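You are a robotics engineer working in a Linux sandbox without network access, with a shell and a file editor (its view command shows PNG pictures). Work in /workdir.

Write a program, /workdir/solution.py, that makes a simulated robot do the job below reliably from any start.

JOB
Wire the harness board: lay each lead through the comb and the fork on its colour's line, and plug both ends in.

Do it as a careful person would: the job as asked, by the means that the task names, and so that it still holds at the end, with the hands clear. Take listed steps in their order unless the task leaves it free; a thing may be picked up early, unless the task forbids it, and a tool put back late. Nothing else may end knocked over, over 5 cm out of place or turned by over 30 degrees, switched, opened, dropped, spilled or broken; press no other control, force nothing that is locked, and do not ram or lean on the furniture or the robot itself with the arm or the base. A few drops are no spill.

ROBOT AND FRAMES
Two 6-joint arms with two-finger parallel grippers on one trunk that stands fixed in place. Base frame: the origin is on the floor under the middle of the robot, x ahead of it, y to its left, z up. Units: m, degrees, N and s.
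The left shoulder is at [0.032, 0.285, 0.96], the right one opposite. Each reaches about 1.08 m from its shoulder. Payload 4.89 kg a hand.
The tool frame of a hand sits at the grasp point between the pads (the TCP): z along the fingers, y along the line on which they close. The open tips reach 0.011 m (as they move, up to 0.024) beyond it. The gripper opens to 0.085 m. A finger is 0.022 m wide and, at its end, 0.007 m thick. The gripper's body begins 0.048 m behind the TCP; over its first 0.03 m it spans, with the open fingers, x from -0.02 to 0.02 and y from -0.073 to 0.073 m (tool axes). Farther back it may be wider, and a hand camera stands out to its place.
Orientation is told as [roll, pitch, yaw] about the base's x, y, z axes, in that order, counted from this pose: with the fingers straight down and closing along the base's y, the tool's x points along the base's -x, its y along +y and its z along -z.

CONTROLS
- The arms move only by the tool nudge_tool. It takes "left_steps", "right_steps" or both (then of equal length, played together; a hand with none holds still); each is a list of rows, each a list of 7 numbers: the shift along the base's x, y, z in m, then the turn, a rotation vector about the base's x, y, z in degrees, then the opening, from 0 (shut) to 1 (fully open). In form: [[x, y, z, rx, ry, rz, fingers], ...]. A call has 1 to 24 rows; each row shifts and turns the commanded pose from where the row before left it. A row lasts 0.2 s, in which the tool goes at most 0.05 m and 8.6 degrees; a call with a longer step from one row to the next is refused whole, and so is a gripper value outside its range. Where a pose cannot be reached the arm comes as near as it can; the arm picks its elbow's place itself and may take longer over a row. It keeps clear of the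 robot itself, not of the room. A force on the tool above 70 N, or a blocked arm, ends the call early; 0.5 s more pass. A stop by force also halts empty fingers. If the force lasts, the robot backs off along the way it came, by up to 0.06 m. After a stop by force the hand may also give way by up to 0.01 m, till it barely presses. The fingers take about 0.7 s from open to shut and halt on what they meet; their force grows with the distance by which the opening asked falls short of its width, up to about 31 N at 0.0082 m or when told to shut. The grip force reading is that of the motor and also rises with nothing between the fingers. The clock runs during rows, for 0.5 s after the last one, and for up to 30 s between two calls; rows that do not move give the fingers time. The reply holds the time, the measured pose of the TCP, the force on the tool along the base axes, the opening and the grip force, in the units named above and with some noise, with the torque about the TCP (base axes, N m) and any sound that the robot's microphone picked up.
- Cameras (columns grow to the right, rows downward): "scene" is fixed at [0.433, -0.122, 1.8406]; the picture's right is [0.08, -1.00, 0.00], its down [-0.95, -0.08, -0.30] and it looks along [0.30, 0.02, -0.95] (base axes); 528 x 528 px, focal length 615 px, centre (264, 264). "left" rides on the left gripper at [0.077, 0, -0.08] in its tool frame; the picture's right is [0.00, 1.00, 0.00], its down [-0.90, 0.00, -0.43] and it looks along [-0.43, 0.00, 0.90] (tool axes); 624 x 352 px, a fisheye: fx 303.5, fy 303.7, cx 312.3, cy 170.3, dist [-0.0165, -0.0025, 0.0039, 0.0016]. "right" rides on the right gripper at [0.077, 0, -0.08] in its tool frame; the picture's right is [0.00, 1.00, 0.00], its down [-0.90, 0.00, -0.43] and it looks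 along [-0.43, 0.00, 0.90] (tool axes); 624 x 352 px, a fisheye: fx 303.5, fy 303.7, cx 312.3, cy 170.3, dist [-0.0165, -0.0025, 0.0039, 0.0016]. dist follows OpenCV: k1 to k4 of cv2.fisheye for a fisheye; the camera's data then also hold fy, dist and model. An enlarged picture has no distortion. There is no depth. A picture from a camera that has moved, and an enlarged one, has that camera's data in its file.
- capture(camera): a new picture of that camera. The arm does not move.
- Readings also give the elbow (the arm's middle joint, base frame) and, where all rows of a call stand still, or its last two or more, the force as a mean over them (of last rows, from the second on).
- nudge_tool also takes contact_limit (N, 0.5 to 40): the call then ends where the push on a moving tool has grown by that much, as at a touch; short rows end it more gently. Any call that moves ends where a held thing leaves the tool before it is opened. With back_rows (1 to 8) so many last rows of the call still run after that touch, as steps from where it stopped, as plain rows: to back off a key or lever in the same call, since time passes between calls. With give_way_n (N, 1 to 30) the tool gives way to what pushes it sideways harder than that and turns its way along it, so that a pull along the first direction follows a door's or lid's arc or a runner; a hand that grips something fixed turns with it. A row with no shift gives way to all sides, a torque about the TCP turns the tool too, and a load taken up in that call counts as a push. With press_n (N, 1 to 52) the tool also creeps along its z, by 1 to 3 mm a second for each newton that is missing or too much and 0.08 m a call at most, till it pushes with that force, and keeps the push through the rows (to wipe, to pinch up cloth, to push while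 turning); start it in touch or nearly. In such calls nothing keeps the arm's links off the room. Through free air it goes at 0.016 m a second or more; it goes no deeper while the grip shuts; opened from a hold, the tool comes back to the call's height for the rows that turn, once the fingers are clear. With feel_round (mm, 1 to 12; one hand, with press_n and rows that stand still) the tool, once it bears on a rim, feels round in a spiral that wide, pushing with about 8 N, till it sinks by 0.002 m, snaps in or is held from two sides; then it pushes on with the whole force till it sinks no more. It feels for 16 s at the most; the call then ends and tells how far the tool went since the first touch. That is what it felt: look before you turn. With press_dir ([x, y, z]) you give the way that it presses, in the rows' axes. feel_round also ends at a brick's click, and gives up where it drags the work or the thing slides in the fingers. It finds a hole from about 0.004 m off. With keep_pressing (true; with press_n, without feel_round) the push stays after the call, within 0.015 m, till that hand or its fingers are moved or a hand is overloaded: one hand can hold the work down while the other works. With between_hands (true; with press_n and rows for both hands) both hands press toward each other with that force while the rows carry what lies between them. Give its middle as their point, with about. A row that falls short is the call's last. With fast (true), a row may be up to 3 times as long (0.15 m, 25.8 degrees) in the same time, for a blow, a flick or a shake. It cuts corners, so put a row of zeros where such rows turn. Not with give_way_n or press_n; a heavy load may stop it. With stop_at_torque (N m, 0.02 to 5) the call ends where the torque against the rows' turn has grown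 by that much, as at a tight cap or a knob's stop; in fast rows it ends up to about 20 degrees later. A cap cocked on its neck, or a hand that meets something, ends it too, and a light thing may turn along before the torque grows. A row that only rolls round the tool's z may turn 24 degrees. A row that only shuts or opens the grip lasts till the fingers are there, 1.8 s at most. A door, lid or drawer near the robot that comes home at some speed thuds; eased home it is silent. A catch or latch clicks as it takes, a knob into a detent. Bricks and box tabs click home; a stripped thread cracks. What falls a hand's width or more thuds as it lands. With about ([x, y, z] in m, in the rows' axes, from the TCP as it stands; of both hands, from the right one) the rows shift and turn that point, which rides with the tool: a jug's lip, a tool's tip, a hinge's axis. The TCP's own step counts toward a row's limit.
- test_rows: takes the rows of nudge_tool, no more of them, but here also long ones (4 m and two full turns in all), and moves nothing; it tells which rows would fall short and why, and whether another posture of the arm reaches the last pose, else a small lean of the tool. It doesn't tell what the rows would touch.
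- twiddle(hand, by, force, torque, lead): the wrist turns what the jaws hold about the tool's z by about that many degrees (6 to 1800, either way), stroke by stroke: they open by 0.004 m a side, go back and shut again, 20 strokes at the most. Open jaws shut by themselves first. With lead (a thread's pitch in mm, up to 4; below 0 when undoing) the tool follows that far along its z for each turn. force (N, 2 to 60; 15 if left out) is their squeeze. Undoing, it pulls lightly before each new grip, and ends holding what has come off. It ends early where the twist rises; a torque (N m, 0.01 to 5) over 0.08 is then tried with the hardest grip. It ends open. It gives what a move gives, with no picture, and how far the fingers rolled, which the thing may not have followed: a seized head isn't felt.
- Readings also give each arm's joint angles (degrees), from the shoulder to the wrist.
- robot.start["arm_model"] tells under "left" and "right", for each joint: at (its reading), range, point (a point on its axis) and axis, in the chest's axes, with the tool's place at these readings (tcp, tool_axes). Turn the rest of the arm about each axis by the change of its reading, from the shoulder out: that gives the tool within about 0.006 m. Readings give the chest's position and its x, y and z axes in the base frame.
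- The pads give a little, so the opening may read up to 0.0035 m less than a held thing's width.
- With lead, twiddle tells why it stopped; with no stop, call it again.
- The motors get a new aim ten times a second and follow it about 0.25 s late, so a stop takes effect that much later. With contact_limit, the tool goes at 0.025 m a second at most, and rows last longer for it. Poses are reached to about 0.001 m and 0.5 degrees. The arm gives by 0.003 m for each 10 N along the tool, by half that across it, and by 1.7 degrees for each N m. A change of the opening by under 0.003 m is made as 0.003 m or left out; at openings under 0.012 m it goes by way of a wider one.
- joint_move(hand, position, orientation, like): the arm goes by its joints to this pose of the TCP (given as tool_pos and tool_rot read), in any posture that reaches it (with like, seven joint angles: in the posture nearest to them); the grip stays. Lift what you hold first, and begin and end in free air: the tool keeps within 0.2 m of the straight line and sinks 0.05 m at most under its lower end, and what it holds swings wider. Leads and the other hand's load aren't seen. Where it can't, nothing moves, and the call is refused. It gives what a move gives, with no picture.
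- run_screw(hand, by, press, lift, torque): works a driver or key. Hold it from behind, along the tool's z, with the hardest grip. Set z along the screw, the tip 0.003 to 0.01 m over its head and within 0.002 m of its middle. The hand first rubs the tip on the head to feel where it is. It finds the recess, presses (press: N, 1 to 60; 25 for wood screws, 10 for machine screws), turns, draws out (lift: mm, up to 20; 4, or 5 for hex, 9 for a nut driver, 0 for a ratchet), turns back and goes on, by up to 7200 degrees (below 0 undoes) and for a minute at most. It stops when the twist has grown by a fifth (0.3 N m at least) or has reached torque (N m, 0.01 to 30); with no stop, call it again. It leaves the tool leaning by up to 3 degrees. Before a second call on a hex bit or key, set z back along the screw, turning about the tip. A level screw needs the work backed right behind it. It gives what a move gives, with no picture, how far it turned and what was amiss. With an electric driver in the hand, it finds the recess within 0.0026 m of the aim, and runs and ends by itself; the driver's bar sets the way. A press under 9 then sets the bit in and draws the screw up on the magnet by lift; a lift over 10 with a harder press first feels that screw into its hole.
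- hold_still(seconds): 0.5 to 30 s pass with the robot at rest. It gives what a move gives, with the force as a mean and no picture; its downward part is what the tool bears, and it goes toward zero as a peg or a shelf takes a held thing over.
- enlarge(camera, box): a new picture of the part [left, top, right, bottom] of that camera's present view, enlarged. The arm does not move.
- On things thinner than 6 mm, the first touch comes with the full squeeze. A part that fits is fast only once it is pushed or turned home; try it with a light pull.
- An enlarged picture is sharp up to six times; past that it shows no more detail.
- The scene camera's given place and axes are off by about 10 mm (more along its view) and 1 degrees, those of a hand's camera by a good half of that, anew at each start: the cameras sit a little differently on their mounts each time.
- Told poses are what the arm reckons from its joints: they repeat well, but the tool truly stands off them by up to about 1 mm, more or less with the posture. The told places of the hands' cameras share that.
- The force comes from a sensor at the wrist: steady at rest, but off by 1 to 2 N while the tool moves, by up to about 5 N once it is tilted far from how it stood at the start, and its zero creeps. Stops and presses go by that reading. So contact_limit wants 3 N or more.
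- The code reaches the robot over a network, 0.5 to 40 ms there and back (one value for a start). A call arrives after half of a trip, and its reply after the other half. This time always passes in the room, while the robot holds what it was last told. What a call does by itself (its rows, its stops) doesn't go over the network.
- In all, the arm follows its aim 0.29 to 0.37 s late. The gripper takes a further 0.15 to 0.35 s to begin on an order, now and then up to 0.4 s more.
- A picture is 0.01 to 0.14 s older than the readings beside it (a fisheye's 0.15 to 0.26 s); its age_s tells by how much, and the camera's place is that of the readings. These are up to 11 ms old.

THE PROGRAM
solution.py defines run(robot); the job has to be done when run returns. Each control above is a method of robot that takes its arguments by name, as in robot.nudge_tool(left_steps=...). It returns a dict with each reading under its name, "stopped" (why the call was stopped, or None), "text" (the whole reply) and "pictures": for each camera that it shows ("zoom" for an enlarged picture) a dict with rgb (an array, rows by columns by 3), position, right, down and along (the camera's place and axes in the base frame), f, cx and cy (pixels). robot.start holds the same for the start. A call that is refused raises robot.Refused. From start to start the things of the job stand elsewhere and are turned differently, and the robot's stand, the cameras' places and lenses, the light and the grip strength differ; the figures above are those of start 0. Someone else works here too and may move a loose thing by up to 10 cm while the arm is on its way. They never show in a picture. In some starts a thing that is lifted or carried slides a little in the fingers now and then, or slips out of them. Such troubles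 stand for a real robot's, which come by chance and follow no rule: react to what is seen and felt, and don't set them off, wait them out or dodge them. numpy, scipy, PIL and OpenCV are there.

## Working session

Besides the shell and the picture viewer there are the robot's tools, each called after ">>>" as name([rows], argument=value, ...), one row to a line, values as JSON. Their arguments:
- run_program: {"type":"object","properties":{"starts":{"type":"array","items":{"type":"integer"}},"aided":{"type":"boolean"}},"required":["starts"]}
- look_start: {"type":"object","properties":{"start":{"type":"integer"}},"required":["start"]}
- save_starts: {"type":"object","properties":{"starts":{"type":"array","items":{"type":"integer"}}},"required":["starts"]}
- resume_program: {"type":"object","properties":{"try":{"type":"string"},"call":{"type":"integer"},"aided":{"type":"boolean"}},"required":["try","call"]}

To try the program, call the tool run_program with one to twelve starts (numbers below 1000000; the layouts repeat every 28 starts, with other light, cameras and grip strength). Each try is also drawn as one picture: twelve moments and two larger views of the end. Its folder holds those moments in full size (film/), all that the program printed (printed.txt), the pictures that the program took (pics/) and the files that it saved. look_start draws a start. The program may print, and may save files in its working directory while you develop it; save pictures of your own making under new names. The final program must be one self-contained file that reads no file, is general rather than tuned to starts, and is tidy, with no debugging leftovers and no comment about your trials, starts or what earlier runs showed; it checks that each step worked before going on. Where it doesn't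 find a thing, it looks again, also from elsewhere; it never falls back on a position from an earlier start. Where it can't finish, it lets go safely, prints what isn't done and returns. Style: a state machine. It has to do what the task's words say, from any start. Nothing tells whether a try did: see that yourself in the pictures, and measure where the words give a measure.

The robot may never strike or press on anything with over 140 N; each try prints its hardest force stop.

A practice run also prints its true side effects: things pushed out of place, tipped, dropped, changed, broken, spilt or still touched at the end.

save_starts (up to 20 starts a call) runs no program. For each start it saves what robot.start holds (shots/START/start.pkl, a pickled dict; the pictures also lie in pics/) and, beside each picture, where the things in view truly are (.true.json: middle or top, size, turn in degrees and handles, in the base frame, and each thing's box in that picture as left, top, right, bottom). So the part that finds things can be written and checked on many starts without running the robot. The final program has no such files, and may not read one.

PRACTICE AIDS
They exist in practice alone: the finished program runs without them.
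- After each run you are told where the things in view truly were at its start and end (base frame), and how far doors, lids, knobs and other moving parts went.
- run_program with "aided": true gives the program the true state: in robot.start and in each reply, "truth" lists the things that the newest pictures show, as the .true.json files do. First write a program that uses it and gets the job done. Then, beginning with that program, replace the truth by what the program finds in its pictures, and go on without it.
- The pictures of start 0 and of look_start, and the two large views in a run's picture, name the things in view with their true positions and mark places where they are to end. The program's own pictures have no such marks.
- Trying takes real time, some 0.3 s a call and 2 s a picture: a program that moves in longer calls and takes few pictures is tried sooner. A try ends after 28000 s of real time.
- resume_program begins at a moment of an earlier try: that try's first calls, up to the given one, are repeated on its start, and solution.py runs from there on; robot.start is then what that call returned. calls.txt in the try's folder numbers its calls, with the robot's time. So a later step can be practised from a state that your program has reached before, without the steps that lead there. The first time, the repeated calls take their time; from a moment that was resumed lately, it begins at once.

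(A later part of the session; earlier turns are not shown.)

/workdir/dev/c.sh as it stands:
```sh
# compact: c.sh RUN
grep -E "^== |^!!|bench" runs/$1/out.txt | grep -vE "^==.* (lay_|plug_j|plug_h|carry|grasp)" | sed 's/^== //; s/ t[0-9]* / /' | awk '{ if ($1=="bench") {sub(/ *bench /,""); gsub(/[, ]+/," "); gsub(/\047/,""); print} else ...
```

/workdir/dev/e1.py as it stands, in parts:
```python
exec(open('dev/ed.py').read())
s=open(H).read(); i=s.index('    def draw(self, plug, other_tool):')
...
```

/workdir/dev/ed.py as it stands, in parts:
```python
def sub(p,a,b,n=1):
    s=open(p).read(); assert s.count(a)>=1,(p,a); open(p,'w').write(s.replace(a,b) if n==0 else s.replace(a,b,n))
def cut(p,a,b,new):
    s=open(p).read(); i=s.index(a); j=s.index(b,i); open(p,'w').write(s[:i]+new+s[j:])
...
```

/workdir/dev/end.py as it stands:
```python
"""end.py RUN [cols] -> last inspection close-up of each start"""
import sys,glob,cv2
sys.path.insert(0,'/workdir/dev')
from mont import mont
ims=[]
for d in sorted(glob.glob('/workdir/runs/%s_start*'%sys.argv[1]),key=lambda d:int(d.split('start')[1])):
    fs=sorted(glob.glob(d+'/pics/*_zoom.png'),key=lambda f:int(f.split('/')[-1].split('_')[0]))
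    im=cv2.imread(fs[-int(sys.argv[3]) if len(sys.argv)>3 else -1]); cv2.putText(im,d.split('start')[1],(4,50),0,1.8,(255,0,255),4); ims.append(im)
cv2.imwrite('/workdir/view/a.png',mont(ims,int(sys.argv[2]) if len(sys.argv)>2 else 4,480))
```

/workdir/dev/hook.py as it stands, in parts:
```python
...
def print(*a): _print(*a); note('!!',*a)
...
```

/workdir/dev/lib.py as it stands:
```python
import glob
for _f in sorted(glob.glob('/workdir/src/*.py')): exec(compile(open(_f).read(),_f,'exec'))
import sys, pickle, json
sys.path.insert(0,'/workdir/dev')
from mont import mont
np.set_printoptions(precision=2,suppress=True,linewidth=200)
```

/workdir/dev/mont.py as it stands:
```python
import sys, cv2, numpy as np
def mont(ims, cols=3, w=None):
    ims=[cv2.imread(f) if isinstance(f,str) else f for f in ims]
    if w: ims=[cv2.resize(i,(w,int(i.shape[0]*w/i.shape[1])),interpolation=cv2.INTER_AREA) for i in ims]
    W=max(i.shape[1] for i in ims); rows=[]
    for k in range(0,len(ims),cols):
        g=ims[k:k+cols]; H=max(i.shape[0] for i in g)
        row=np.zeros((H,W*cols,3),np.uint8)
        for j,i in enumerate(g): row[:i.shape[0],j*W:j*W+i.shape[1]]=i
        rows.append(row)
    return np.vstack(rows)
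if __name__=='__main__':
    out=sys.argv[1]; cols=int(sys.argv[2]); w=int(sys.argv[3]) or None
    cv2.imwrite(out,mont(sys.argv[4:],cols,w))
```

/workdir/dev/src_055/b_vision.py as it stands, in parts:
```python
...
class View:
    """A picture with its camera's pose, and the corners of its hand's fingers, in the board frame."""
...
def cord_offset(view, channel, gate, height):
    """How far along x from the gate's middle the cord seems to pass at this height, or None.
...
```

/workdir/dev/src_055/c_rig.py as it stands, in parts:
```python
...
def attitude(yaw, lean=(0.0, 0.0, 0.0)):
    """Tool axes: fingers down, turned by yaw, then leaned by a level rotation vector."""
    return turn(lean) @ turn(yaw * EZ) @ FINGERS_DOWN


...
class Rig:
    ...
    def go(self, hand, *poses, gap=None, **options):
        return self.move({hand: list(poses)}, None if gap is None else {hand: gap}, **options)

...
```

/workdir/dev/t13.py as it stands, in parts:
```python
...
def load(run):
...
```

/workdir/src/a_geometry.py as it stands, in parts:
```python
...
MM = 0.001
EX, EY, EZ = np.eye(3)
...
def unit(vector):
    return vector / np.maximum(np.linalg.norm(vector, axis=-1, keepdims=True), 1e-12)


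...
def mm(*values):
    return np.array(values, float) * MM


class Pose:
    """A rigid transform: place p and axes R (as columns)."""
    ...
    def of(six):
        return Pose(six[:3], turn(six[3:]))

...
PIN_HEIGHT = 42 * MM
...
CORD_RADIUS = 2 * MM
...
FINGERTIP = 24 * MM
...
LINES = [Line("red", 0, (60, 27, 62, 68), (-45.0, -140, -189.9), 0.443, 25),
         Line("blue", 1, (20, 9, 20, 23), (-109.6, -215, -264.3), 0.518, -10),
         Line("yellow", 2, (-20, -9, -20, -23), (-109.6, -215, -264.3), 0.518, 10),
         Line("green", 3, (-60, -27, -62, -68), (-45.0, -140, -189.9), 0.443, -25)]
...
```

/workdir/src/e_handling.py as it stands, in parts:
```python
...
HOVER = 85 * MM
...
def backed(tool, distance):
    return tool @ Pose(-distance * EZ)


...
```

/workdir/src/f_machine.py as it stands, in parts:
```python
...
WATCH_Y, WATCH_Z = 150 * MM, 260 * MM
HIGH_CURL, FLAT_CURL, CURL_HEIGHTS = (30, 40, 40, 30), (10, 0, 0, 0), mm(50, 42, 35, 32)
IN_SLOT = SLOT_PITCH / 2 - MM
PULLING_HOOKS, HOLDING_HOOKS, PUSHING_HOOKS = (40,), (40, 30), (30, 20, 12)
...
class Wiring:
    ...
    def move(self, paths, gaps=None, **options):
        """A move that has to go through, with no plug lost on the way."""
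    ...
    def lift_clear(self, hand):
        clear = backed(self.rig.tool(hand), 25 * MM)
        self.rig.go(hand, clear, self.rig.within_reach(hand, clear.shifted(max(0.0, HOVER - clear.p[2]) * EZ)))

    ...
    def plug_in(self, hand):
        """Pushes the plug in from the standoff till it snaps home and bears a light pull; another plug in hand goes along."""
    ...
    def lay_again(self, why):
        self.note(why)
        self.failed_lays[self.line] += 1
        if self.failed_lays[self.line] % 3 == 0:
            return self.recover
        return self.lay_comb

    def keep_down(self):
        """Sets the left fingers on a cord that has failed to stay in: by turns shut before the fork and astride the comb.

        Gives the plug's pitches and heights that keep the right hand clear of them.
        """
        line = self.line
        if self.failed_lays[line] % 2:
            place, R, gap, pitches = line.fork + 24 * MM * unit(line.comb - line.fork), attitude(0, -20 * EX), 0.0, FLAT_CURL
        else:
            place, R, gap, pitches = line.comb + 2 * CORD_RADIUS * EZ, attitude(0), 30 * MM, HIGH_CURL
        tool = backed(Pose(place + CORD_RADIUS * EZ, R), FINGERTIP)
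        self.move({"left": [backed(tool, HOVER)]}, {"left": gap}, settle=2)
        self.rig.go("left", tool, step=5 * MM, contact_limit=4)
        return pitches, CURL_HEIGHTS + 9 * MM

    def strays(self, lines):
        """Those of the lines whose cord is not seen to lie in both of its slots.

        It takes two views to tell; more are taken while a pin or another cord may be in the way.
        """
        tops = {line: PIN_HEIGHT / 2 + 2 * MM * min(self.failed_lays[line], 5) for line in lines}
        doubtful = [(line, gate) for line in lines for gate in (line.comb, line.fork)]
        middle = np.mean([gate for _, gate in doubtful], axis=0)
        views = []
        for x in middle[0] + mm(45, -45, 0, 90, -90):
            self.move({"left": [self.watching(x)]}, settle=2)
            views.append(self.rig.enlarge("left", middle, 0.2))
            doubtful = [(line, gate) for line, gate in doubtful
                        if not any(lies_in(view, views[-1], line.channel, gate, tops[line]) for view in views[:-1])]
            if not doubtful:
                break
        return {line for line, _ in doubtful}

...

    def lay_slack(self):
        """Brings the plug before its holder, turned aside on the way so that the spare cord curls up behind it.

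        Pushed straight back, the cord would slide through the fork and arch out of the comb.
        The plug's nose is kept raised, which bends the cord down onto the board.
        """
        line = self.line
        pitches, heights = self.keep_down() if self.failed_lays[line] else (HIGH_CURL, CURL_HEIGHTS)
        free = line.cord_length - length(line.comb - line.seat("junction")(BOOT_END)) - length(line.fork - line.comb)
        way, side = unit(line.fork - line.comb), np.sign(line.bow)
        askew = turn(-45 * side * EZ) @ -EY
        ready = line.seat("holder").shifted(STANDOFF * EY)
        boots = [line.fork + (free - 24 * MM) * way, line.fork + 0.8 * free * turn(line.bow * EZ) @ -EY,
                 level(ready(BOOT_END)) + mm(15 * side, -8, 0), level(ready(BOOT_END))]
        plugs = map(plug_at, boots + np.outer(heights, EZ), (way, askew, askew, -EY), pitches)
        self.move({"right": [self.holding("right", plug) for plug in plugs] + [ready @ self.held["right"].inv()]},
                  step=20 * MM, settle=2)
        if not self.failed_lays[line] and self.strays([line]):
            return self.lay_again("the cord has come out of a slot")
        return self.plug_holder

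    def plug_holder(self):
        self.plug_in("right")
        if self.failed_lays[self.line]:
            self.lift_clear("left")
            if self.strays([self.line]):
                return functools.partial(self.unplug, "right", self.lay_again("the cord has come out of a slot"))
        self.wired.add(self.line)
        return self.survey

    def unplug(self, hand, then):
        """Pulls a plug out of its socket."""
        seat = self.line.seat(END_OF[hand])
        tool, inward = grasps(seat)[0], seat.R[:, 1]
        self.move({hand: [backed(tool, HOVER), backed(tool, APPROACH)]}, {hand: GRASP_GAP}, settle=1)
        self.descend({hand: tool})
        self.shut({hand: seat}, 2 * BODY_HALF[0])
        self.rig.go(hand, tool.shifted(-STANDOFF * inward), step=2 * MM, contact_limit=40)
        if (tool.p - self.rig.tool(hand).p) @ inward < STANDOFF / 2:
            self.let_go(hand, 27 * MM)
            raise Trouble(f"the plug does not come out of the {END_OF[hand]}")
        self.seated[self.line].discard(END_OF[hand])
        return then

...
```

```bash
cd /workdir; grep -H 'forced\|UNEXP\|fell short\|TEXT' runs/057*/out.txt | cut -c1-220; python3 dev/end.py 057 4; bash dev/c.sh 057_start125 500
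```

```text
runs/057_start112/out.txt:forced 0 /workdir/runs/057_start112
runs/057_start113/out.txt:forced 1 /workdir/runs/057_start113
runs/057_start114/out.txt:forced 0 /workdir/runs/057_start114
runs/057_start116/out.txt:forced 0 /workdir/runs/057_start116
runs/057_start118/out.txt:forced 0 /workdir/runs/057_start118
runs/057_start119/out.txt:forced 1 /workdir/runs/057_start119
runs/057_start120/out.txt:forced 0 /workdir/runs/057_start120
runs/057_start121/out.txt:forced 1 /workdir/runs/057_start121
runs/057_start122/out.txt:forced 2 /workdir/runs/057_start122
runs/057_start123/out.txt:forced 1 /workdir/runs/057_start123
runs/057_start124/out.txt:forced 0 /workdir/runs/057_start124
runs/057_start125/out.txt:forced 1 /workdir/runs/057_start125
n0 find_board | n2 calibrate | n14 survey | {red: ([[165 244 90] [165 -246 -90]] 1.0) blue: ([[81 401 105] [227 -120 -45]] 0.3) yellow: ([[108 263 87] [122 -303 -87]] 0.0) green: ([[-111 264 90] [-105 -226 -90]] 0.0)} chart [260. 45.5 -2.5] []
n24 look green| n27 relocate green| n34 look green| n37 relocate green| n44 look green| n89 survey green| {red: ([[165 244 90] [165 -246 -90]] 1.0) blue: ([[81 401 108] [227 -120 -45]] 0.3) yellow: ([[108 263 87] [122 -303 -87]] 0.0)} chart [260. 45.5 -2.5] []
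n99 look yellow| n102 relocate yellow| !! yellow: the fingers have missed a plug| n105 recover yellow| n111 survey yellow| {red: ([[164 244 90] [165 -246 -90]] 1.0) blue: ([[81 400 108] [227 -120 -45]] 0.3) yellow: ([[108 272 84] [121 -294 -87]] 0.0)} chart [260. 45.5 -2.5] []
n121 look yellow| n124 relocate yellow| n131 look yellow| n173 survey yellow| {red: ([[165 244 90] [165 -246 -90]] 1.0) blue: ([[81 401 108] [227 -122 -45]] 0.0)} chart [260. 45.5 -2.5] []
n183 look blue| n186 relocate blue| n193 look blue| n239 survey blue| {red: ([[165 244 90] [165 -246 -90]] 0.0)} chart [260. 45.5 -2.5] []
n249 look red| n296 survey red| {} chart [260. 47. -2.7] []
n306 inspect | !! All four leads are wired.| 
```

View /workdir/view/a.png

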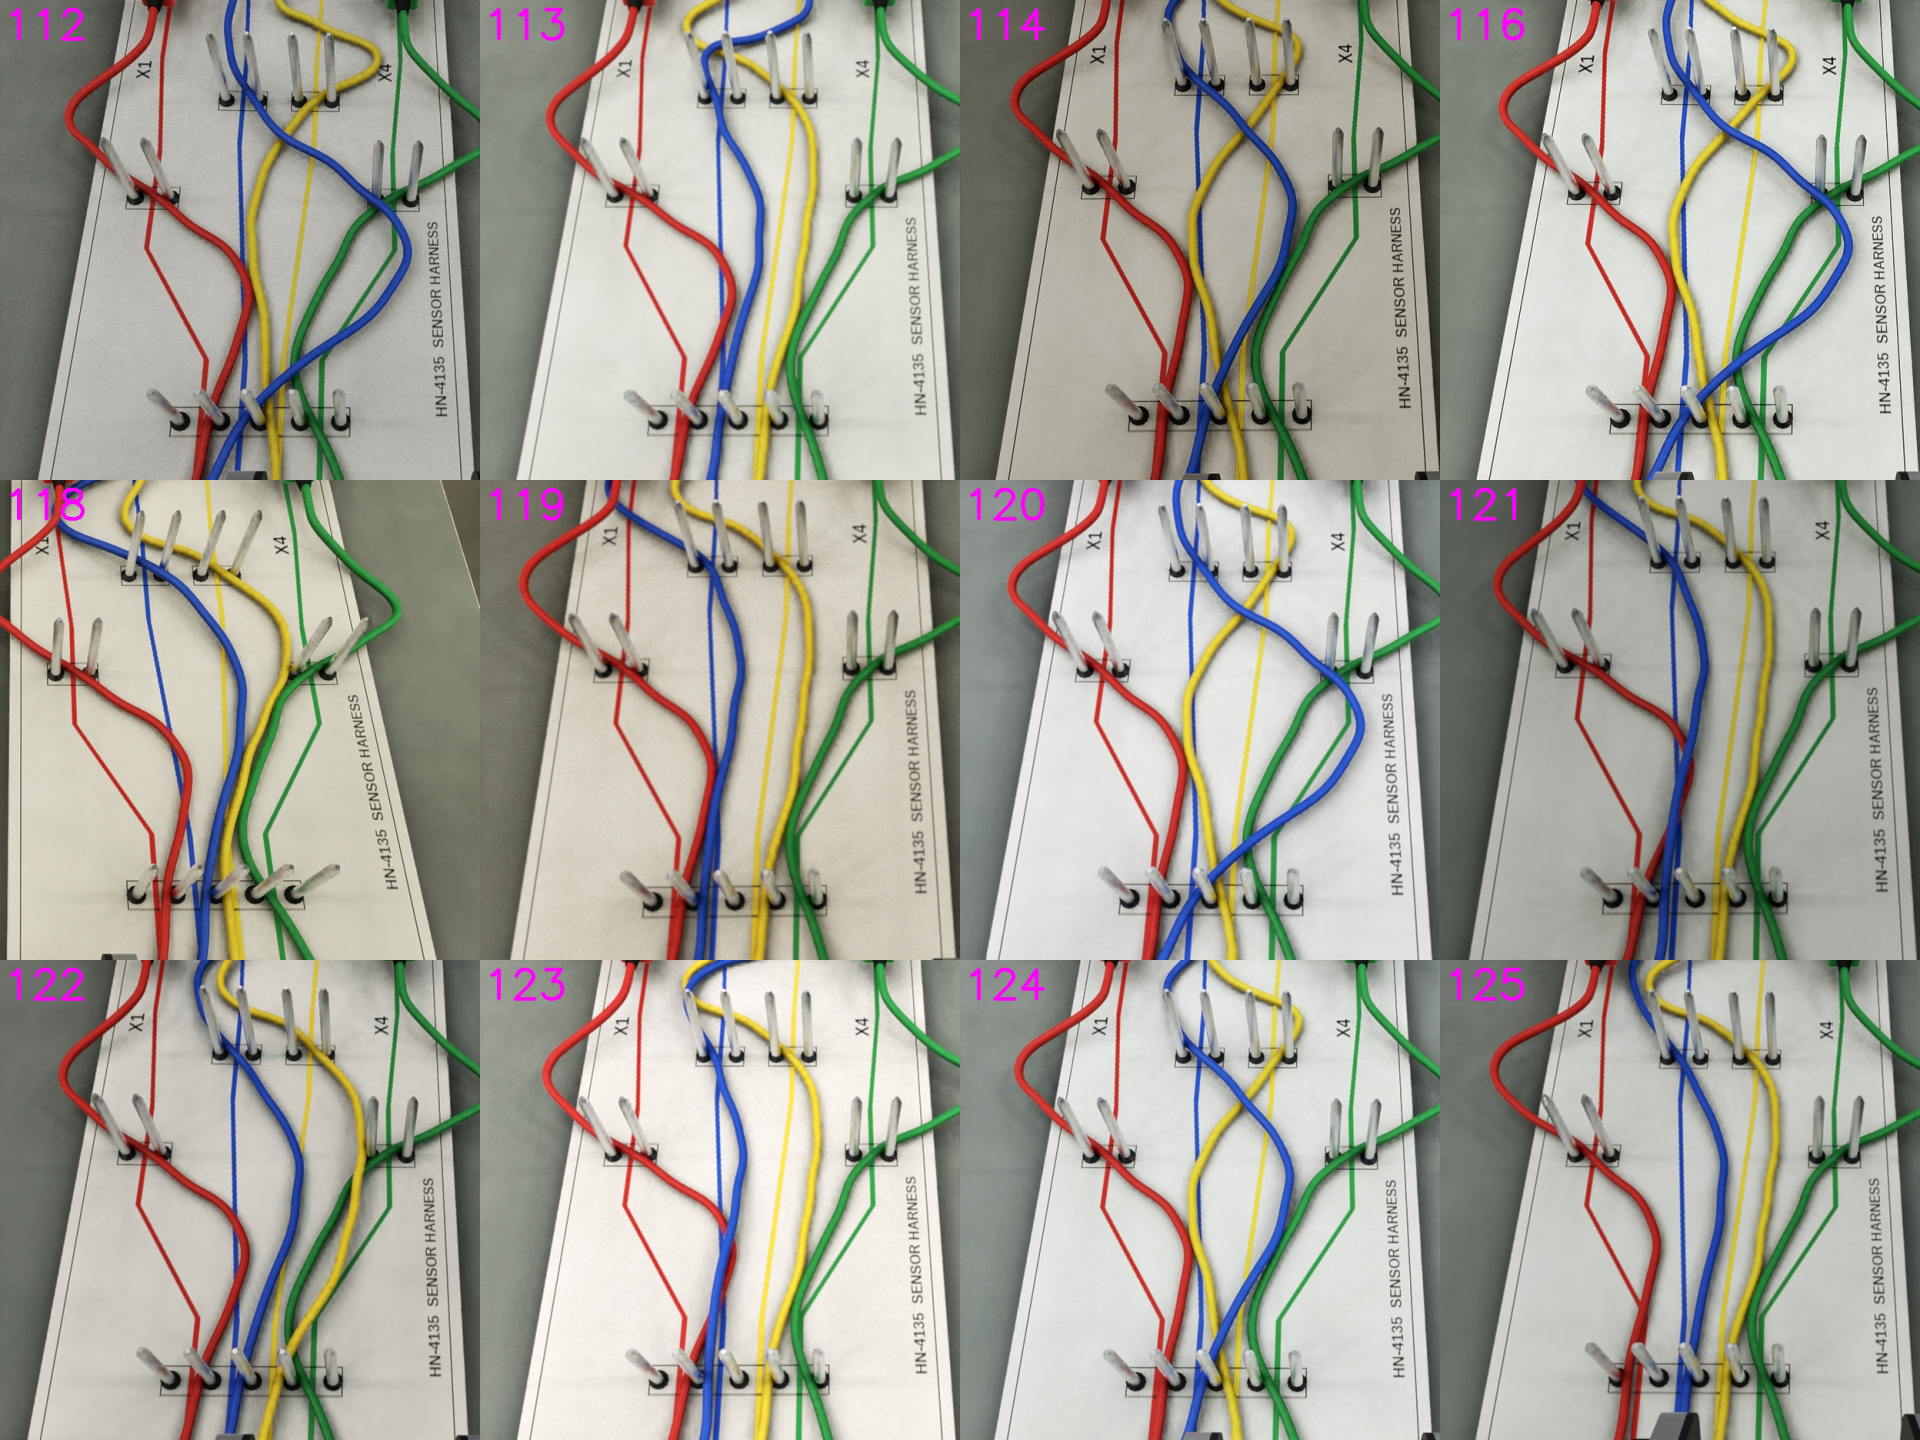

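```bash
cd /workdir; cat dev/end.py; cat > dev/heights.py <<'E'
exec(open('/workdir/dev/t15.py').read())
import pickle,re
def tri(a,b,ch,gate):
    height, baseline = CORD_RADIUS, a.camera.p[0] - b.camera.p[0]
    for _ in range(2):
        o=[cord_offset(v,ch,gate,height) for v in (a,b)]
        if None in o or abs(baseline)<0.07: return None
        share = baseline / (baseline - o[0] + o[1])
        c = a.camera.p + share * (gate + (o[0], 0.0, height) - a.camera.p); height=np.clip(c[2],0,PIN_HEIGHT)
    return c[0]-gate[0],c[2]
for run in sorted(glob.glob('/workdir/runs/%s_start*'%sys.argv[1])):
    ins=[int(l.split()[1][1:]) for l in open(run+'/out.txt') if l.startswith('==') and ' inspect' in l]
    if not ins: continue
    vs=[]
    for f in sorted(glob.glob(run+'/log/v*.pkl')):
        if int(f[-7:-4])>ins[-1]:
            t=pickle.load(open(f,'rb'))[1]; vs.append(View(t[0],Pose.of(t[1]),t[2]))
    out=[]
    for l in LINES:
        for g in (l.comb,l.fork):
            r=[x for x in (tri(a,b,l.channel,g) for a,b in itertools.combinations(vs,2)) if x and abs(x[0])<0.009]
            out.append('%3.0f'%(1e3*np.median([x[1] for x in r])) if r else '  ?')
        out.append('|')
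    print(run[-8:],len(vs),*out)
E
python3 dev/heights.py 057; python3 dev/heights.py 055
```

```text
"""end.py RUN [cols] -> last inspection close-up of each start"""
import sys,glob,cv2
sys.path.insert(0,'/workdir/dev')
from mont import mont
ims=[]
for d in sorted(glob.glob('/workdir/runs/%s_start*'%sys.argv[1]),key=lambda d:int(d.split('start')[1])):
    fs=sorted(glob.glob(d+'/pics/*_zoom.png'),key=lambda f:int(f.split('/')[-1].split('_')[0]))
    im=cv2.imread(fs[-int(sys.argv[3]) if len(sys.argv)>3 else -1]); cv2.putText(im,d.split('start')[1],(4,50),0,1.8,(255,0,255),4); ims.append(im)
cv2.imwrite('/workdir/view/a.png',mont(ims,int(sys.argv[2]) if len(sys.argv)>2 else 4,480))
start112 2   2   2 |   1   1 |   3   1 |   3   1 |
start113 2   4   0 |   0   2 |   4   1 |   1   0 |
start114 2  -2   0 |   1   1 |   4  -2 |   3   1 |
start116 2  -1   0 |   2   2 |   3  -0 |   3   1 |
start118 4   5   2 |   8  12 |   5   2 |   4   4 |
start119 2   2  -3 |   9  -1 |   2  -2 |  -3  -1 |
start120 2   2  -2 |   1  -1 |   2  -3 |   2   2 |
start121 2   1  -3 |  -0  -2 |   1  -2 |  -1  -1 |
start122 2   7   3 |  12   3 |   4   5 |  -2   5 |
start123 2   3   2 |   7  -2 |   2   3 |   1  -3 |
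start124 2   2   1 |   0   4 |   2  -3 |   2  -1 |
start125 2 -10  -1 |   1  -2 |   1  -1 |   1  -2 |
start108 4   3   3 |   3   9 |   4   2 |   4   4 |
start109 2   4   1 |   3   1 |   5   1 |   5   3 |
start110 5   1   1 |   5   5 |   4   1 |   4   5 |
start111 2   3   2 |   3  13 |   3  -0 |   3   2 |
start117 2  -1   1 |   2   3 |   3  -2 |   3  -1 |
5_start5 2   4   1 |   6  10 |   4  -1 |  -4   0 |
_start59 2   5   1 |   5   1 |   5   1 |   4   4 |
_start87 2  10  -1 |   2   1 |   1   1 |   1   1 |
```

```bash
cd /workdir; cp -r src dev/src_057; cat > /tmp/e.py <<'E'
exec(open('dev/ed.py').read())
cut(M,'HIGH_CURL, FLAT','IN_SLOT =','''FLAT_CURL, RAISED_CURL, CURL_HEIGHTS = (10, 0, 0, 0), (30, 40, 40, 30), mm(59, 51, 44, 41)
''')
cut(M,'''    def keep_down''','''    def strays''','''    def keep_down(self):
        """Sets the left fingers on the cord: shut just before the fork, or astride the comb if that has failed twice.

        Gives the pitches of the right hand's plug that there is room for.
        """
        line = self.line
        if self.failed_lays[line] % 3 < 2:
            place, lean, gap, pitches = line.fork + 24 * MM * unit(line.comb - line.fork), 20, 0.0, FLAT_CURL
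        else:
            place, lean, gap, pitches = line.comb + 2 * CORD_RADIUS * EZ, 0, 30 * MM, RAISED_CURL
        tool = backed(Pose(place + CORD_RADIUS * EZ, attitude(0, -lean * EX)), FINGERTIP)
        self.move({"left": [backed(tool, HOVER)]}, {"left": gap}, settle=2)
        self.rig.go("left", tool, step=5 * MM, contact_limit=4)
        return pitches

''')
cut(M,'''    def lay_slack''','''        free = line.cord_length''','''    def lay_slack(self):
        """Brings the plug before its holder, turned aside on the way so that the spare cord curls up behind it.

        The left fingers keep the cord from sliding back through the fork and arching out of a slot.
        """
        line, pitches = self.line, self.keep_down()
''')
sub(M,'np.outer(heights, EZ)','np.outer(CURL_HEIGHTS, EZ)')
cut(M,'''        if not self.failed_lays[line] and self.strays([line]):''','''    def unplug''','''        return self.plug_holder

    def plug_holder(self):
        self.plug_in("right")
        self.lift_clear("left")
        if self.strays([self.line]):
            return functools.partial(self.unplug, "right", self.lay_again("the cord has come out of a slot"))
        self.wired.add(self.line)
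        return self.survey

''')
E
python3 /tmp/e.py; sed -n '/def lay_slack/,/def unplug/p' src/f_machine.py; bash dev/mk.sh "ABORT=8" "TMAX=620"
```

```text
    def lay_slack(self):
        """Brings the plug before its holder, turned aside on the way so that the spare cord curls up behind it.

        The left fingers keep the cord from sliding back through the fork and arching out of a slot.
        """
        line, pitches = self.line, self.keep_down()
        free = line.cord_length - length(line.comb - line.seat("junction")(BOOT_END)) - length(line.fork - line.comb)
        way, side = unit(line.fork - line.comb), np.sign(line.bow)
        askew = turn(-45 * side * EZ) @ -EY
        ready = line.seat("holder").shifted(STANDOFF * EY)
        boots = [line.fork + (free - 24 * MM) * way, line.fork + 0.8 * free * turn(line.bow * EZ) @ -EY,
                 level(ready(BOOT_END)) + mm(15 * side, -8, 0), level(ready(BOOT_END))]
        plugs = map(plug_at, boots + np.outer(CURL_HEIGHTS, EZ), (way, askew, askew, -EY), pitches)
        self.move({"right": [self.holding("right", plug) for plug in plugs] + [ready @ self.held["right"].inv()]},
                  step=20 * MM, settle=2)
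        return self.plug_holder

    def plug_holder(self):
        self.plug_in("right")
        self.lift_clear("left")
        if self.strays([self.line]):
            return functools.partial(self.unplug, "right", self.lay_again("the cord has come out of a slot"))
        self.wired.add(self.line)
        return self.survey

    def unplug(self, hand, then):
```

>>> run_program(starts=[126,127,128,129,130,131,132,133,134,162,163,164])

```text
start 126: the program ran to its end; ended at 379 s after 293 calls; force stops 0; side effects: none; picture: runs/058_start126/film.png
truly, at the start (base frame, m): sensor lead middle [0.943, 0.0, 0.743]; lead plug middle [0.943, 0.244, 0.747], turned 0.0 degrees; lead plug middle [0.943, -0.245, 0.747], turned 180.0 degrees; sensor lead middle [0.959, 0.121, 0.743]; lead plug middle [0.953, 0.403, 0.747], turned 1.0 degrees; lead plug middle [0.964, -0.161, 0.747], turned -179.0 degrees; sensor lead middle [0.901, 0.04, 0.743]; lead plug middle [0.917, 0.322, 0.747], turned -3.0 degrees; lead plug middle [0.885, -0.241, 0.747], turned 177.0 degrees; sensor lead middle [0.637, -0.038, 0.743]; lead plug middle [0.63, 0.207, 0.747], turned 1.0 degrees; lead plug middle [0.643, -0.282, 0.747], turned -179.0 degrees
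truly, at the end (base frame, m): sensor lead middle [0.829, 0.021, 0.759]; lead plug middle [0.838, 0.242, 0.772], turned -1.0 degrees; lead plug middle [0.846, -0.177, 0.772], turned 180.0 degrees; sensor lead middle [0.8, -0.032, 0.76]; lead plug middle [0.798, 0.242, 0.772], turned -1.0 degrees; lead plug middle [0.8, -0.252, 0.772], turned -178.0 degrees; sensor lead middle [0.766, -0.024, 0.758]; lead plug middle [0.758, 0.242, 0.772], turned 0.0 degrees; lead plug middle [0.755, -0.252, 0.772], turned 180.0 degrees; sensor lead middle [0.717, 0.012, 0.761]; lead plug middle [0.718, 0.242, 0.772], turned 1.0 degrees; lead plug middle [0.71, -0.177, 0.772], turned 180.0 degrees
blue: a plug has slipped out of the fingers
All four leads are wired.

start 127: the program ran to its end; ended at 376 s after 264 calls; force stops 0; side effects: none; picture: runs/058_start127/film.png
truly, at the start (base frame, m): sensor lead middle [0.945, 0.039, 0.743]; lead plug middle [0.944, 0.284, 0.747], turned 0.0 degrees; lead plug middle [0.946, -0.205, 0.747], turned -180.0 degrees; sensor lead middle [0.978, 0.01, 0.743]; lead plug middle [0.992, 0.291, 0.747], turned -3.0 degrees; lead plug middle [0.963, -0.272, 0.747], turned 177.0 degrees; sensor lead middle [0.898, -0.096, 0.743]; lead plug middle [0.916, 0.186, 0.747], turned -8.0 degrees; lead plug middle [0.871, -0.376, 0.747], turned 168.0 degrees; sensor lead middle [0.655, 0.105, 0.743]; lead plug middle [0.638, 0.349, 0.747], turned 4.0 degrees; lead plug middle [0.671, -0.139, 0.747], turned -176.0 degrees
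truly, at the end (base frame, m): sensor lead middle [0.829, 0.021, 0.759]; lead plug middle [0.838, 0.242, 0.771], turned -1.0 degrees; lead plug middle [0.846, -0.177, 0.772], turned 180.0 degrees; sensor lead middle [0.798, -0.032, 0.761]; lead plug middle [0.798, 0.242, 0.771], turned 0.0 degrees; lead plug middle [0.801, -0.252, 0.772], turned -178.0 degrees; sensor lead middle [0.77, -0.025, 0.758]; lead plug middle [0.758, 0.242, 0.772], turned 0.0 degrees; lead plug middle [0.755, -0.252, 0.771], turned 179.0 degrees; sensor lead middle [0.719, 0.019, 0.759]; lead plug middle [0.718, 0.242, 0.771], turned 1.0 degrees; lead plug middle [0.71, -0.177, 0.771], turned -180.0 degrees
All four leads are wired.

start 128: the program ran to its end; ended at 395 s after 279 calls; force stops 0; side effects: none; picture: runs/058_start128/film.png
truly, at the start (base frame, m): sensor lead middle [0.909, -0.108, 0.745]; lead plug middle [0.928, 0.132, 0.747], turned 4.0 degrees; lead plug middle [0.873, -0.348, 0.747], turned 175.0 degrees; sensor lead middle [0.971, -0.027, 0.743]; lead plug middle [0.978, 0.255, 0.747], turned -1.0 degrees; lead plug middle [0.964, -0.309, 0.747], turned 179.0 degrees; sensor lead middle [0.896, 0.07, 0.743]; lead plug middle [0.9, 0.351, 0.747], turned 0.0 degrees; lead plug middle [0.896, -0.211, 0.747], turned 177.0 degrees; sensor lead middle [0.649, 0.008, 0.743]; lead plug middle [0.64, 0.252, 0.747], turned 2.0 degrees; lead plug middle [0.656, -0.237, 0.747], turned -178.0 degrees
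truly, at the end (base frame, m): sensor lead middle [0.837, 0.017, 0.759]; lead plug middle [0.838, 0.242, 0.772], turned -2.0 degrees; lead plug middle [0.846, -0.177, 0.772], turned 179.0 degrees; sensor lead middle [0.8, -0.032, 0.759]; lead plug middle [0.798, 0.242, 0.771], turned 0.0 degrees; lead plug middle [0.8, -0.252, 0.772], turned -178.0 degrees; sensor lead middle [0.766, -0.024, 0.758]; lead plug middle [0.758, 0.242, 0.772], turned 0.0 degrees; lead plug middle [0.755, -0.252, 0.772], turned 180.0 degrees; sensor lead middle [0.715, 0.016, 0.758]; lead plug middle [0.718, 0.242, 0.772], turned 0.0 degrees; lead plug middle [0.71, -0.177, 0.772], turned 180.0 degrees
All four leads are wired.

start 129: the program ran to its end; ended at 372 s after 269 calls; force stops 0; side effects: none; picture: runs/058_start129/film.png
truly, at the start (base frame, m): sensor lead middle [0.945, -0.012, 0.743]; lead plug middle [0.945, 0.233, 0.747], turned 0.0 degrees; lead plug middle [0.945, -0.256, 0.747], turned -180.0 degrees; sensor lead middle [0.896, -0.123, 0.743]; lead plug middle [0.887, 0.159, 0.747], turned 2.0 degrees; lead plug middle [0.927, -0.403, 0.747], turned -175.0 degrees; sensor lead middle [0.909, 0.114, 0.743]; lead plug middle [0.892, 0.396, 0.747], turned 3.0 degrees; lead plug middle [0.922, -0.168, 0.747], turned -178.0 degrees; sensor lead middle [0.65, -0.061, 0.743]; lead plug middle [0.64, 0.183, 0.747], turned 2.0 degrees; lead plug middle [0.66, -0.305, 0.747], turned -178.0 degrees
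truly, at the end (base frame, m): sensor lead middle [0.837, 0.017, 0.759]; lead plug middle [0.838, 0.242, 0.771], turned -1.0 degrees; lead plug middle [0.846, -0.177, 0.771], turned 180.0 degrees; sensor lead middle [0.8, -0.031, 0.759]; lead plug middle [0.798, 0.242, 0.771], turned 0.0 degrees; lead plug middle [0.8, -0.252, 0.772], turned -177.0 degrees; sensor lead middle [0.767, -0.025, 0.758]; lead plug middle [0.758, 0.242, 0.771], turned 1.0 degrees; lead plug middle [0.755, -0.252, 0.771], turned 180.0 degrees; sensor lead middle [0.715, 0.015, 0.758]; lead plug middle [0.718, 0.241, 0.771], turned 1.0 degrees; lead plug middle [0.71, -0.177, 0.771], turned -180.0 degrees
All four leads are wired.

start 130: the program ran to its end; ended at 424 s after 309 calls; force stops 0; side effects: none; picture: runs/058_start130/film.png
truly, at the start (base frame, m): sensor lead middle [0.944, -0.123, 0.743]; lead plug middle [0.944, 0.122, 0.747], turned 0.0 degrees; lead plug middle [0.943, -0.367, 0.747], turned 180.0 degrees; sensor lead middle [1.005, -0.154, 0.743]; lead plug middle [1.003, 0.128, 0.747], turned 0.0 degrees; lead plug middle [1.006, -0.436, 0.747], turned -180.0 degrees; sensor lead middle [0.889, -0.153, 0.743]; lead plug middle [0.893, 0.129, 0.747], turned -1.0 degrees; lead plug middle [0.885, -0.435, 0.747], turned 179.0 degrees; sensor lead middle [0.658, -0.031, 0.743]; lead plug middle [0.67, 0.213, 0.747], turned -3.0 degrees; lead plug middle [0.645, -0.275, 0.747], turned 177.0 degrees
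truly, at the end (base frame, m): sensor lead middle [0.829, -0.079, 0.759]; lead plug middle [0.838, 0.142, 0.772], turned -1.0 degrees; lead plug middle [0.846, -0.277, 0.772], turned 179.0 degrees; sensor lead middle [0.797, -0.129, 0.759]; lead plug middle [0.798, 0.142, 0.772], turned 0.0 degrees; lead plug middle [0.801, -0.352, 0.772], turned -180.0 degrees; sensor lead middle [0.767, -0.124, 0.758]; lead plug middle [0.758, 0.142, 0.772], turned 0.0 degrees; lead plug middle [0.755, -0.352, 0.772], turned 180.0 degrees; sensor lead middle [0.716, -0.082, 0.759]; lead plug middle [0.718, 0.142, 0.772], turned 0.0 degrees; lead plug middle [0.71, -0.277, 0.772], turned -180.0 degrees
All four leads are wired.

start 131: the program ran to its end; ended at 426 s after 311 calls; force stops 0; side effects: none; picture: runs/058_start131/film.png
truly, at the start (base frame, m): sensor lead middle [0.945, -0.051, 0.743]; lead plug middle [0.958, 0.193, 0.747], turned -6.0 degrees; lead plug middle [0.943, -0.296, 0.747], turned 180.0 degrees; sensor lead middle [0.998, 0.042, 0.743]; lead plug middle [1.004, 0.323, 0.747], turned -1.0 degrees; lead plug middle [0.992, -0.24, 0.747], turned 179.0 degrees; sensor lead middle [0.921, -0.014, 0.743]; lead plug middle [0.948, 0.267, 0.747], turned -8.0 degrees; lead plug middle [0.906, -0.295, 0.747], turned 176.0 degrees; sensor lead middle [0.668, -0.064, 0.743]; lead plug middle [0.668, 0.18, 0.747], turned 0.0 degrees; lead plug middle [0.666, -0.309, 0.747], turned 180.0 degrees
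truly, at the end (base frame, m): sensor lead middle [0.837, -0.033, 0.759]; lead plug middle [0.837, 0.191, 0.772], turned -2.0 degrees; lead plug middle [0.846, -0.227, 0.771], turned 180.0 degrees; sensor lead middle [0.8, -0.081, 0.759]; lead plug middle [0.798, 0.191, 0.771], turned 0.0 degrees; lead plug middle [0.8, -0.302, 0.772], turned -178.0 degrees; sensor lead middle [0.768, -0.075, 0.758]; lead plug middle [0.758, 0.192, 0.771], turned 0.0 degrees; lead plug middle [0.755, -0.302, 0.771], turned 180.0 degrees; sensor lead middle [0.716, -0.033, 0.758]; lead plug middle [0.718, 0.191, 0.771], turned 1.0 degrees; lead plug middle [0.71, -0.227, 0.771], turned -180.0 degrees
All four leads are wired.

start 132: the program ran to its end; ended at 485 s after 339 calls; force stops 0; side effects: none; picture: runs/058_start132/film.png
truly, at the start (base frame, m): sensor lead middle [0.943, 0.1, 0.743]; lead plug middle [0.943, 0.344, 0.747], turned 0.0 degrees; lead plug middle [0.943, -0.145, 0.747], turned 180.0 degrees; sensor lead middle [0.987, 0.166, 0.743]; lead plug middle [0.982, 0.448, 0.747], turned 1.0 degrees; lead plug middle [0.991, -0.116, 0.747], turned -179.0 degrees; sensor lead middle [0.894, 0.159, 0.743]; lead plug middle [0.882, 0.44, 0.747], turned 2.0 degrees; lead plug middle [0.906, -0.123, 0.747], turned -178.0 degrees; sensor lead middle [0.647, 0.046, 0.743]; lead plug middle [0.667, 0.289, 0.747], turned -5.0 degrees; lead plug middle [0.628, -0.198, 0.747], turned 175.0 degrees
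truly, at the end (base frame, m): sensor lead middle [0.838, 0.117, 0.759]; lead plug middle [0.837, 0.342, 0.772], turned -2.0 degrees; lead plug middle [0.846, -0.077, 0.772], turned 179.0 degrees; sensor lead middle [0.8, 0.069, 0.76]; lead plug middle [0.798, 0.342, 0.772], turned 0.0 degrees; lead plug middle [0.8, -0.152, 0.772], turned -179.0 degrees; sensor lead middle [0.768, 0.075, 0.758]; lead plug middle [0.758, 0.342, 0.772], turned 0.0 degrees; lead plug middle [0.755, -0.152, 0.772], turned 180.0 degrees; sensor lead middle [0.717, 0.117, 0.758]; lead plug middle [0.71, -0.077, 0.772], turned -180.0 degrees; lead plug middle [0.718, 0.342, 0.772], turned 1.0 degrees
green: a plug has slipped out of the fingers
All four leads are wired.

start 133: the program ran to its end; ended at 466 s after 336 calls; force stops 0; side effects: none; picture: runs/058_start133/film.png
truly, at the start (base frame, m): sensor lead middle [0.956, -0.109, 0.743]; lead plug middle [1.033, 0.116, 0.747], turned -35.0 degrees; lead plug middle [0.954, -0.35, 0.747], turned -171.0 degrees; sensor lead middle [0.912, 0.066, 0.744]; lead plug middle [0.878, 0.344, 0.747], turned -1.0 degrees; lead plug middle [0.99, -0.202, 0.747], turned -155.0 degrees; sensor lead middle [0.894, 0.036, 0.744]; lead plug middle [0.917, 0.316, 0.747], turned -3.0 degrees; lead plug middle [0.891, -0.245, 0.747], turned 178.0 degrees; sensor lead middle [0.642, -0.052, 0.743]; lead plug middle [0.652, 0.192, 0.747], turned -2.0 degrees; lead plug middle [0.631, -0.296, 0.747], turned 177.0 degrees
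truly, at the end (base frame, m): sensor lead middle [0.833, 0.019, 0.759]; lead plug middle [0.838, 0.242, 0.772], turned -1.0 degrees; lead plug middle [0.846, -0.177, 0.772], turned 179.0 degrees; sensor lead middle [0.8, -0.031, 0.759]; lead plug middle [0.798, 0.242, 0.772], turned 0.0 degrees; lead plug middle [0.8, -0.252, 0.772], turned -178.0 degrees; sensor lead middle [0.767, -0.024, 0.758]; lead plug middle [0.758, 0.242, 0.772], turned 0.0 degrees; lead plug middle [0.755, -0.252, 0.772], turned 180.0 degrees; sensor lead middle [0.715, 0.013, 0.76]; lead plug middle [0.718, 0.242, 0.772], turned 0.0 degrees; lead plug middle [0.71, -0.177, 0.771], turned -180.0 degrees
yellow: the plug has slid too far in the fingers
All four leads are wired.

start 134: the program ran to its end; ended at 450 s after 320 calls; force stops 0; side effects: none; picture: runs/058_start134/film.png
truly, at the start (base frame, m): sensor lead middle [0.952, -0.082, 0.744]; lead plug middle [0.961, 0.161, 0.747], turned 1.0 degrees; lead plug middle [0.942, -0.325, 0.747], turned -176.0 degrees; sensor lead middle [0.952, 0.065, 0.744]; lead plug middle [0.925, 0.341, 0.747], turned 0.0 degrees; lead plug middle [1.065, -0.182, 0.747], turned -138.0 degrees; sensor lead middle [0.927, -0.083, 0.743]; lead plug middle [0.89, 0.195, 0.747], turned 11.0 degrees; lead plug middle [0.982, -0.358, 0.747], turned -173.0 degrees; sensor lead middle [0.671, 0.032, 0.743]; lead plug middle [0.674, 0.276, 0.747], turned 0.0 degrees; lead plug middle [0.666, -0.213, 0.747], turned 179.0 degrees
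truly, at the end (base frame, m): sensor lead middle [0.832, 0.019, 0.759]; lead plug middle [0.838, 0.242, 0.772], turned -1.0 degrees; lead plug middle [0.846, -0.177, 0.771], turned 180.0 degrees; sensor lead middle [0.794, -0.03, 0.759]; lead plug middle [0.798, 0.242, 0.772], turned 0.0 degrees; lead plug middle [0.801, -0.252, 0.772], turned 179.0 degrees; sensor lead middle [0.762, -0.031, 0.76]; lead plug middle [0.758, 0.242, 0.772], turned 0.0 degrees; lead plug middle [0.755, -0.252, 0.772], turned -180.0 degrees; sensor lead middle [0.715, 0.015, 0.76]; lead plug middle [0.718, 0.242, 0.772], turned 1.0 degrees; lead plug middle [0.71, -0.177, 0.772], turned -180.0 degrees
All four leads are wired.

start 162: the program ran to its end; ended at 460 s after 321 calls; force stops 0; side effects: none; picture: runs/058_start162/film.png
truly, at the start (base frame, m): sensor lead middle [0.952, -0.082, 0.744]; lead plug middle [0.96, 0.161, 0.747], turned 1.0 degrees; lead plug middle [0.942, -0.324, 0.747], turned -176.0 degrees; sensor lead middle [0.952, 0.065, 0.744]; lead plug middle [0.925, 0.342, 0.747], turned 0.0 degrees; lead plug middle [1.065, -0.182, 0.747], turned -138.0 degrees; sensor lead middle [0.927, -0.083, 0.743]; lead plug middle [0.89, 0.195, 0.747], turned 11.0 degrees; lead plug middle [0.982, -0.358, 0.747], turned -173.0 degrees; sensor lead middle [0.671, 0.032, 0.743]; lead plug middle [0.674, 0.276, 0.747], turned 0.0 degrees; lead plug middle [0.666, -0.213, 0.747], turned 179.0 degrees
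truly, at the end (base frame, m): sensor lead middle [0.831, 0.02, 0.759]; lead plug middle [0.838, 0.242, 0.771], turned -1.0 degrees; lead plug middle [0.846, -0.177, 0.771], turned 179.0 degrees; sensor lead middle [0.791, -0.03, 0.759]; lead plug middle [0.798, 0.242, 0.772], turned 0.0 degrees; lead plug middle [0.801, -0.252, 0.771], turned 179.0 degrees; sensor lead middle [0.768, -0.025, 0.76]; lead plug middle [0.758, 0.242, 0.772], turned 1.0 degrees; lead plug middle [0.755, -0.252, 0.771], turned 180.0 degrees; sensor lead middle [0.715, 0.016, 0.759]; lead plug middle [0.718, 0.242, 0.771], turned 1.0 degrees; lead plug middle [0.71, -0.177, 0.772], turned -180.0 degrees
All four leads are wired.

start 163: the program ran to its end; ended at 445 s after 306 calls; force stops 0; side effects: none; picture: runs/058_start163/film.png
truly, at the start (base frame, m): sensor lead middle [0.957, -0.103, 0.743]; lead plug middle [0.948, 0.141, 0.747], turned 2.0 degrees; lead plug middle [0.965, -0.348, 0.747], turned -178.0 degrees; sensor lead middle [0.972, 0.008, 0.743]; lead plug middle [0.966, 0.29, 0.747], turned 1.0 degrees; lead plug middle [0.976, -0.274, 0.747], turned -179.0 degrees; sensor lead middle [0.911, -0.073, 0.743]; lead plug middle [0.911, 0.209, 0.747], turned 0.0 degrees; lead plug middle [0.911, -0.355, 0.747], turned 180.0 degrees; sensor lead middle [0.633, 0.026, 0.743]; lead plug middle [0.631, 0.271, 0.747], turned 0.0 degrees; lead plug middle [0.633, -0.218, 0.747], turned -180.0 degrees
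truly, at the end (base frame, m): sensor lead middle [0.829, 0.021, 0.759]; lead plug middle [0.838, 0.242, 0.772], turned -1.0 degrees; lead plug middle [0.846, -0.177, 0.772], turned 180.0 degrees; sensor lead middle [0.8, -0.031, 0.76]; lead plug middle [0.798, 0.242, 0.772], turned 0.0 degrees; lead plug middle [0.8, -0.252, 0.772], turned -178.0 degrees; sensor lead middle [0.768, -0.025, 0.758]; lead plug middle [0.758, 0.242, 0.772], turned 0.0 degrees; lead plug middle [0.755, -0.252, 0.772], turned 180.0 degrees; sensor lead middle [0.717, 0.017, 0.759]; lead plug middle [0.71, -0.177, 0.772], turned -180.0 degrees; lead plug middle [0.718, 0.242, 0.772], turned 1.0 degrees
green: a plug has slipped out of the fingers
All four leads are wired.

start 164: the program ran to its end; ended at 453 s after 326 calls; force stops 0; side effects: none; picture: runs/058_start164/film.png
truly, at the start (base frame, m): sensor lead middle [0.993, -0.05, 0.743]; lead plug middle [0.993, 0.194, 0.747], turned 0.0 degrees; lead plug middle [0.993, -0.295, 0.747], turned 180.0 degrees; sensor lead middle [1.06, -0.083, 0.743]; lead plug middle [1.075, 0.199, 0.747], turned -3.0 degrees; lead plug middle [1.044, -0.364, 0.747], turned 177.0 degrees; sensor lead middle [0.958, -0.124, 0.743]; lead plug middle [0.955, 0.158, 0.747], turned 0.0 degrees; lead plug middle [0.96, -0.406, 0.747], turned -180.0 degrees; sensor lead middle [0.705, -0.049, 0.743]; lead plug middle [0.707, 0.195, 0.747], turned -1.0 degrees; lead plug middle [0.702, -0.294, 0.747], turned 179.0 degrees
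truly, at the end (base frame, m): sensor lead middle [0.879, -0.029, 0.759]; lead plug middle [0.888, 0.192, 0.772], turned -1.0 degrees; lead plug middle [0.896, -0.227, 0.772], turned 179.0 degrees; sensor lead middle [0.849, -0.081, 0.76]; lead plug middle [0.848, 0.192, 0.772], turned 0.0 degrees; lead plug middle [0.85, -0.302, 0.772], turned -179.0 degrees; sensor lead middle [0.817, -0.074, 0.758]; lead plug middle [0.808, 0.192, 0.772], turned 0.0 degrees; lead plug middle [0.805, -0.302, 0.772], turned 180.0 degrees; sensor lead middle [0.765, -0.034, 0.759]; lead plug middle [0.768, 0.192, 0.772], turned 1.0 degrees; lead plug middle [0.76, -0.227, 0.772], turned -180.0 degrees
All four leads are wired.
```

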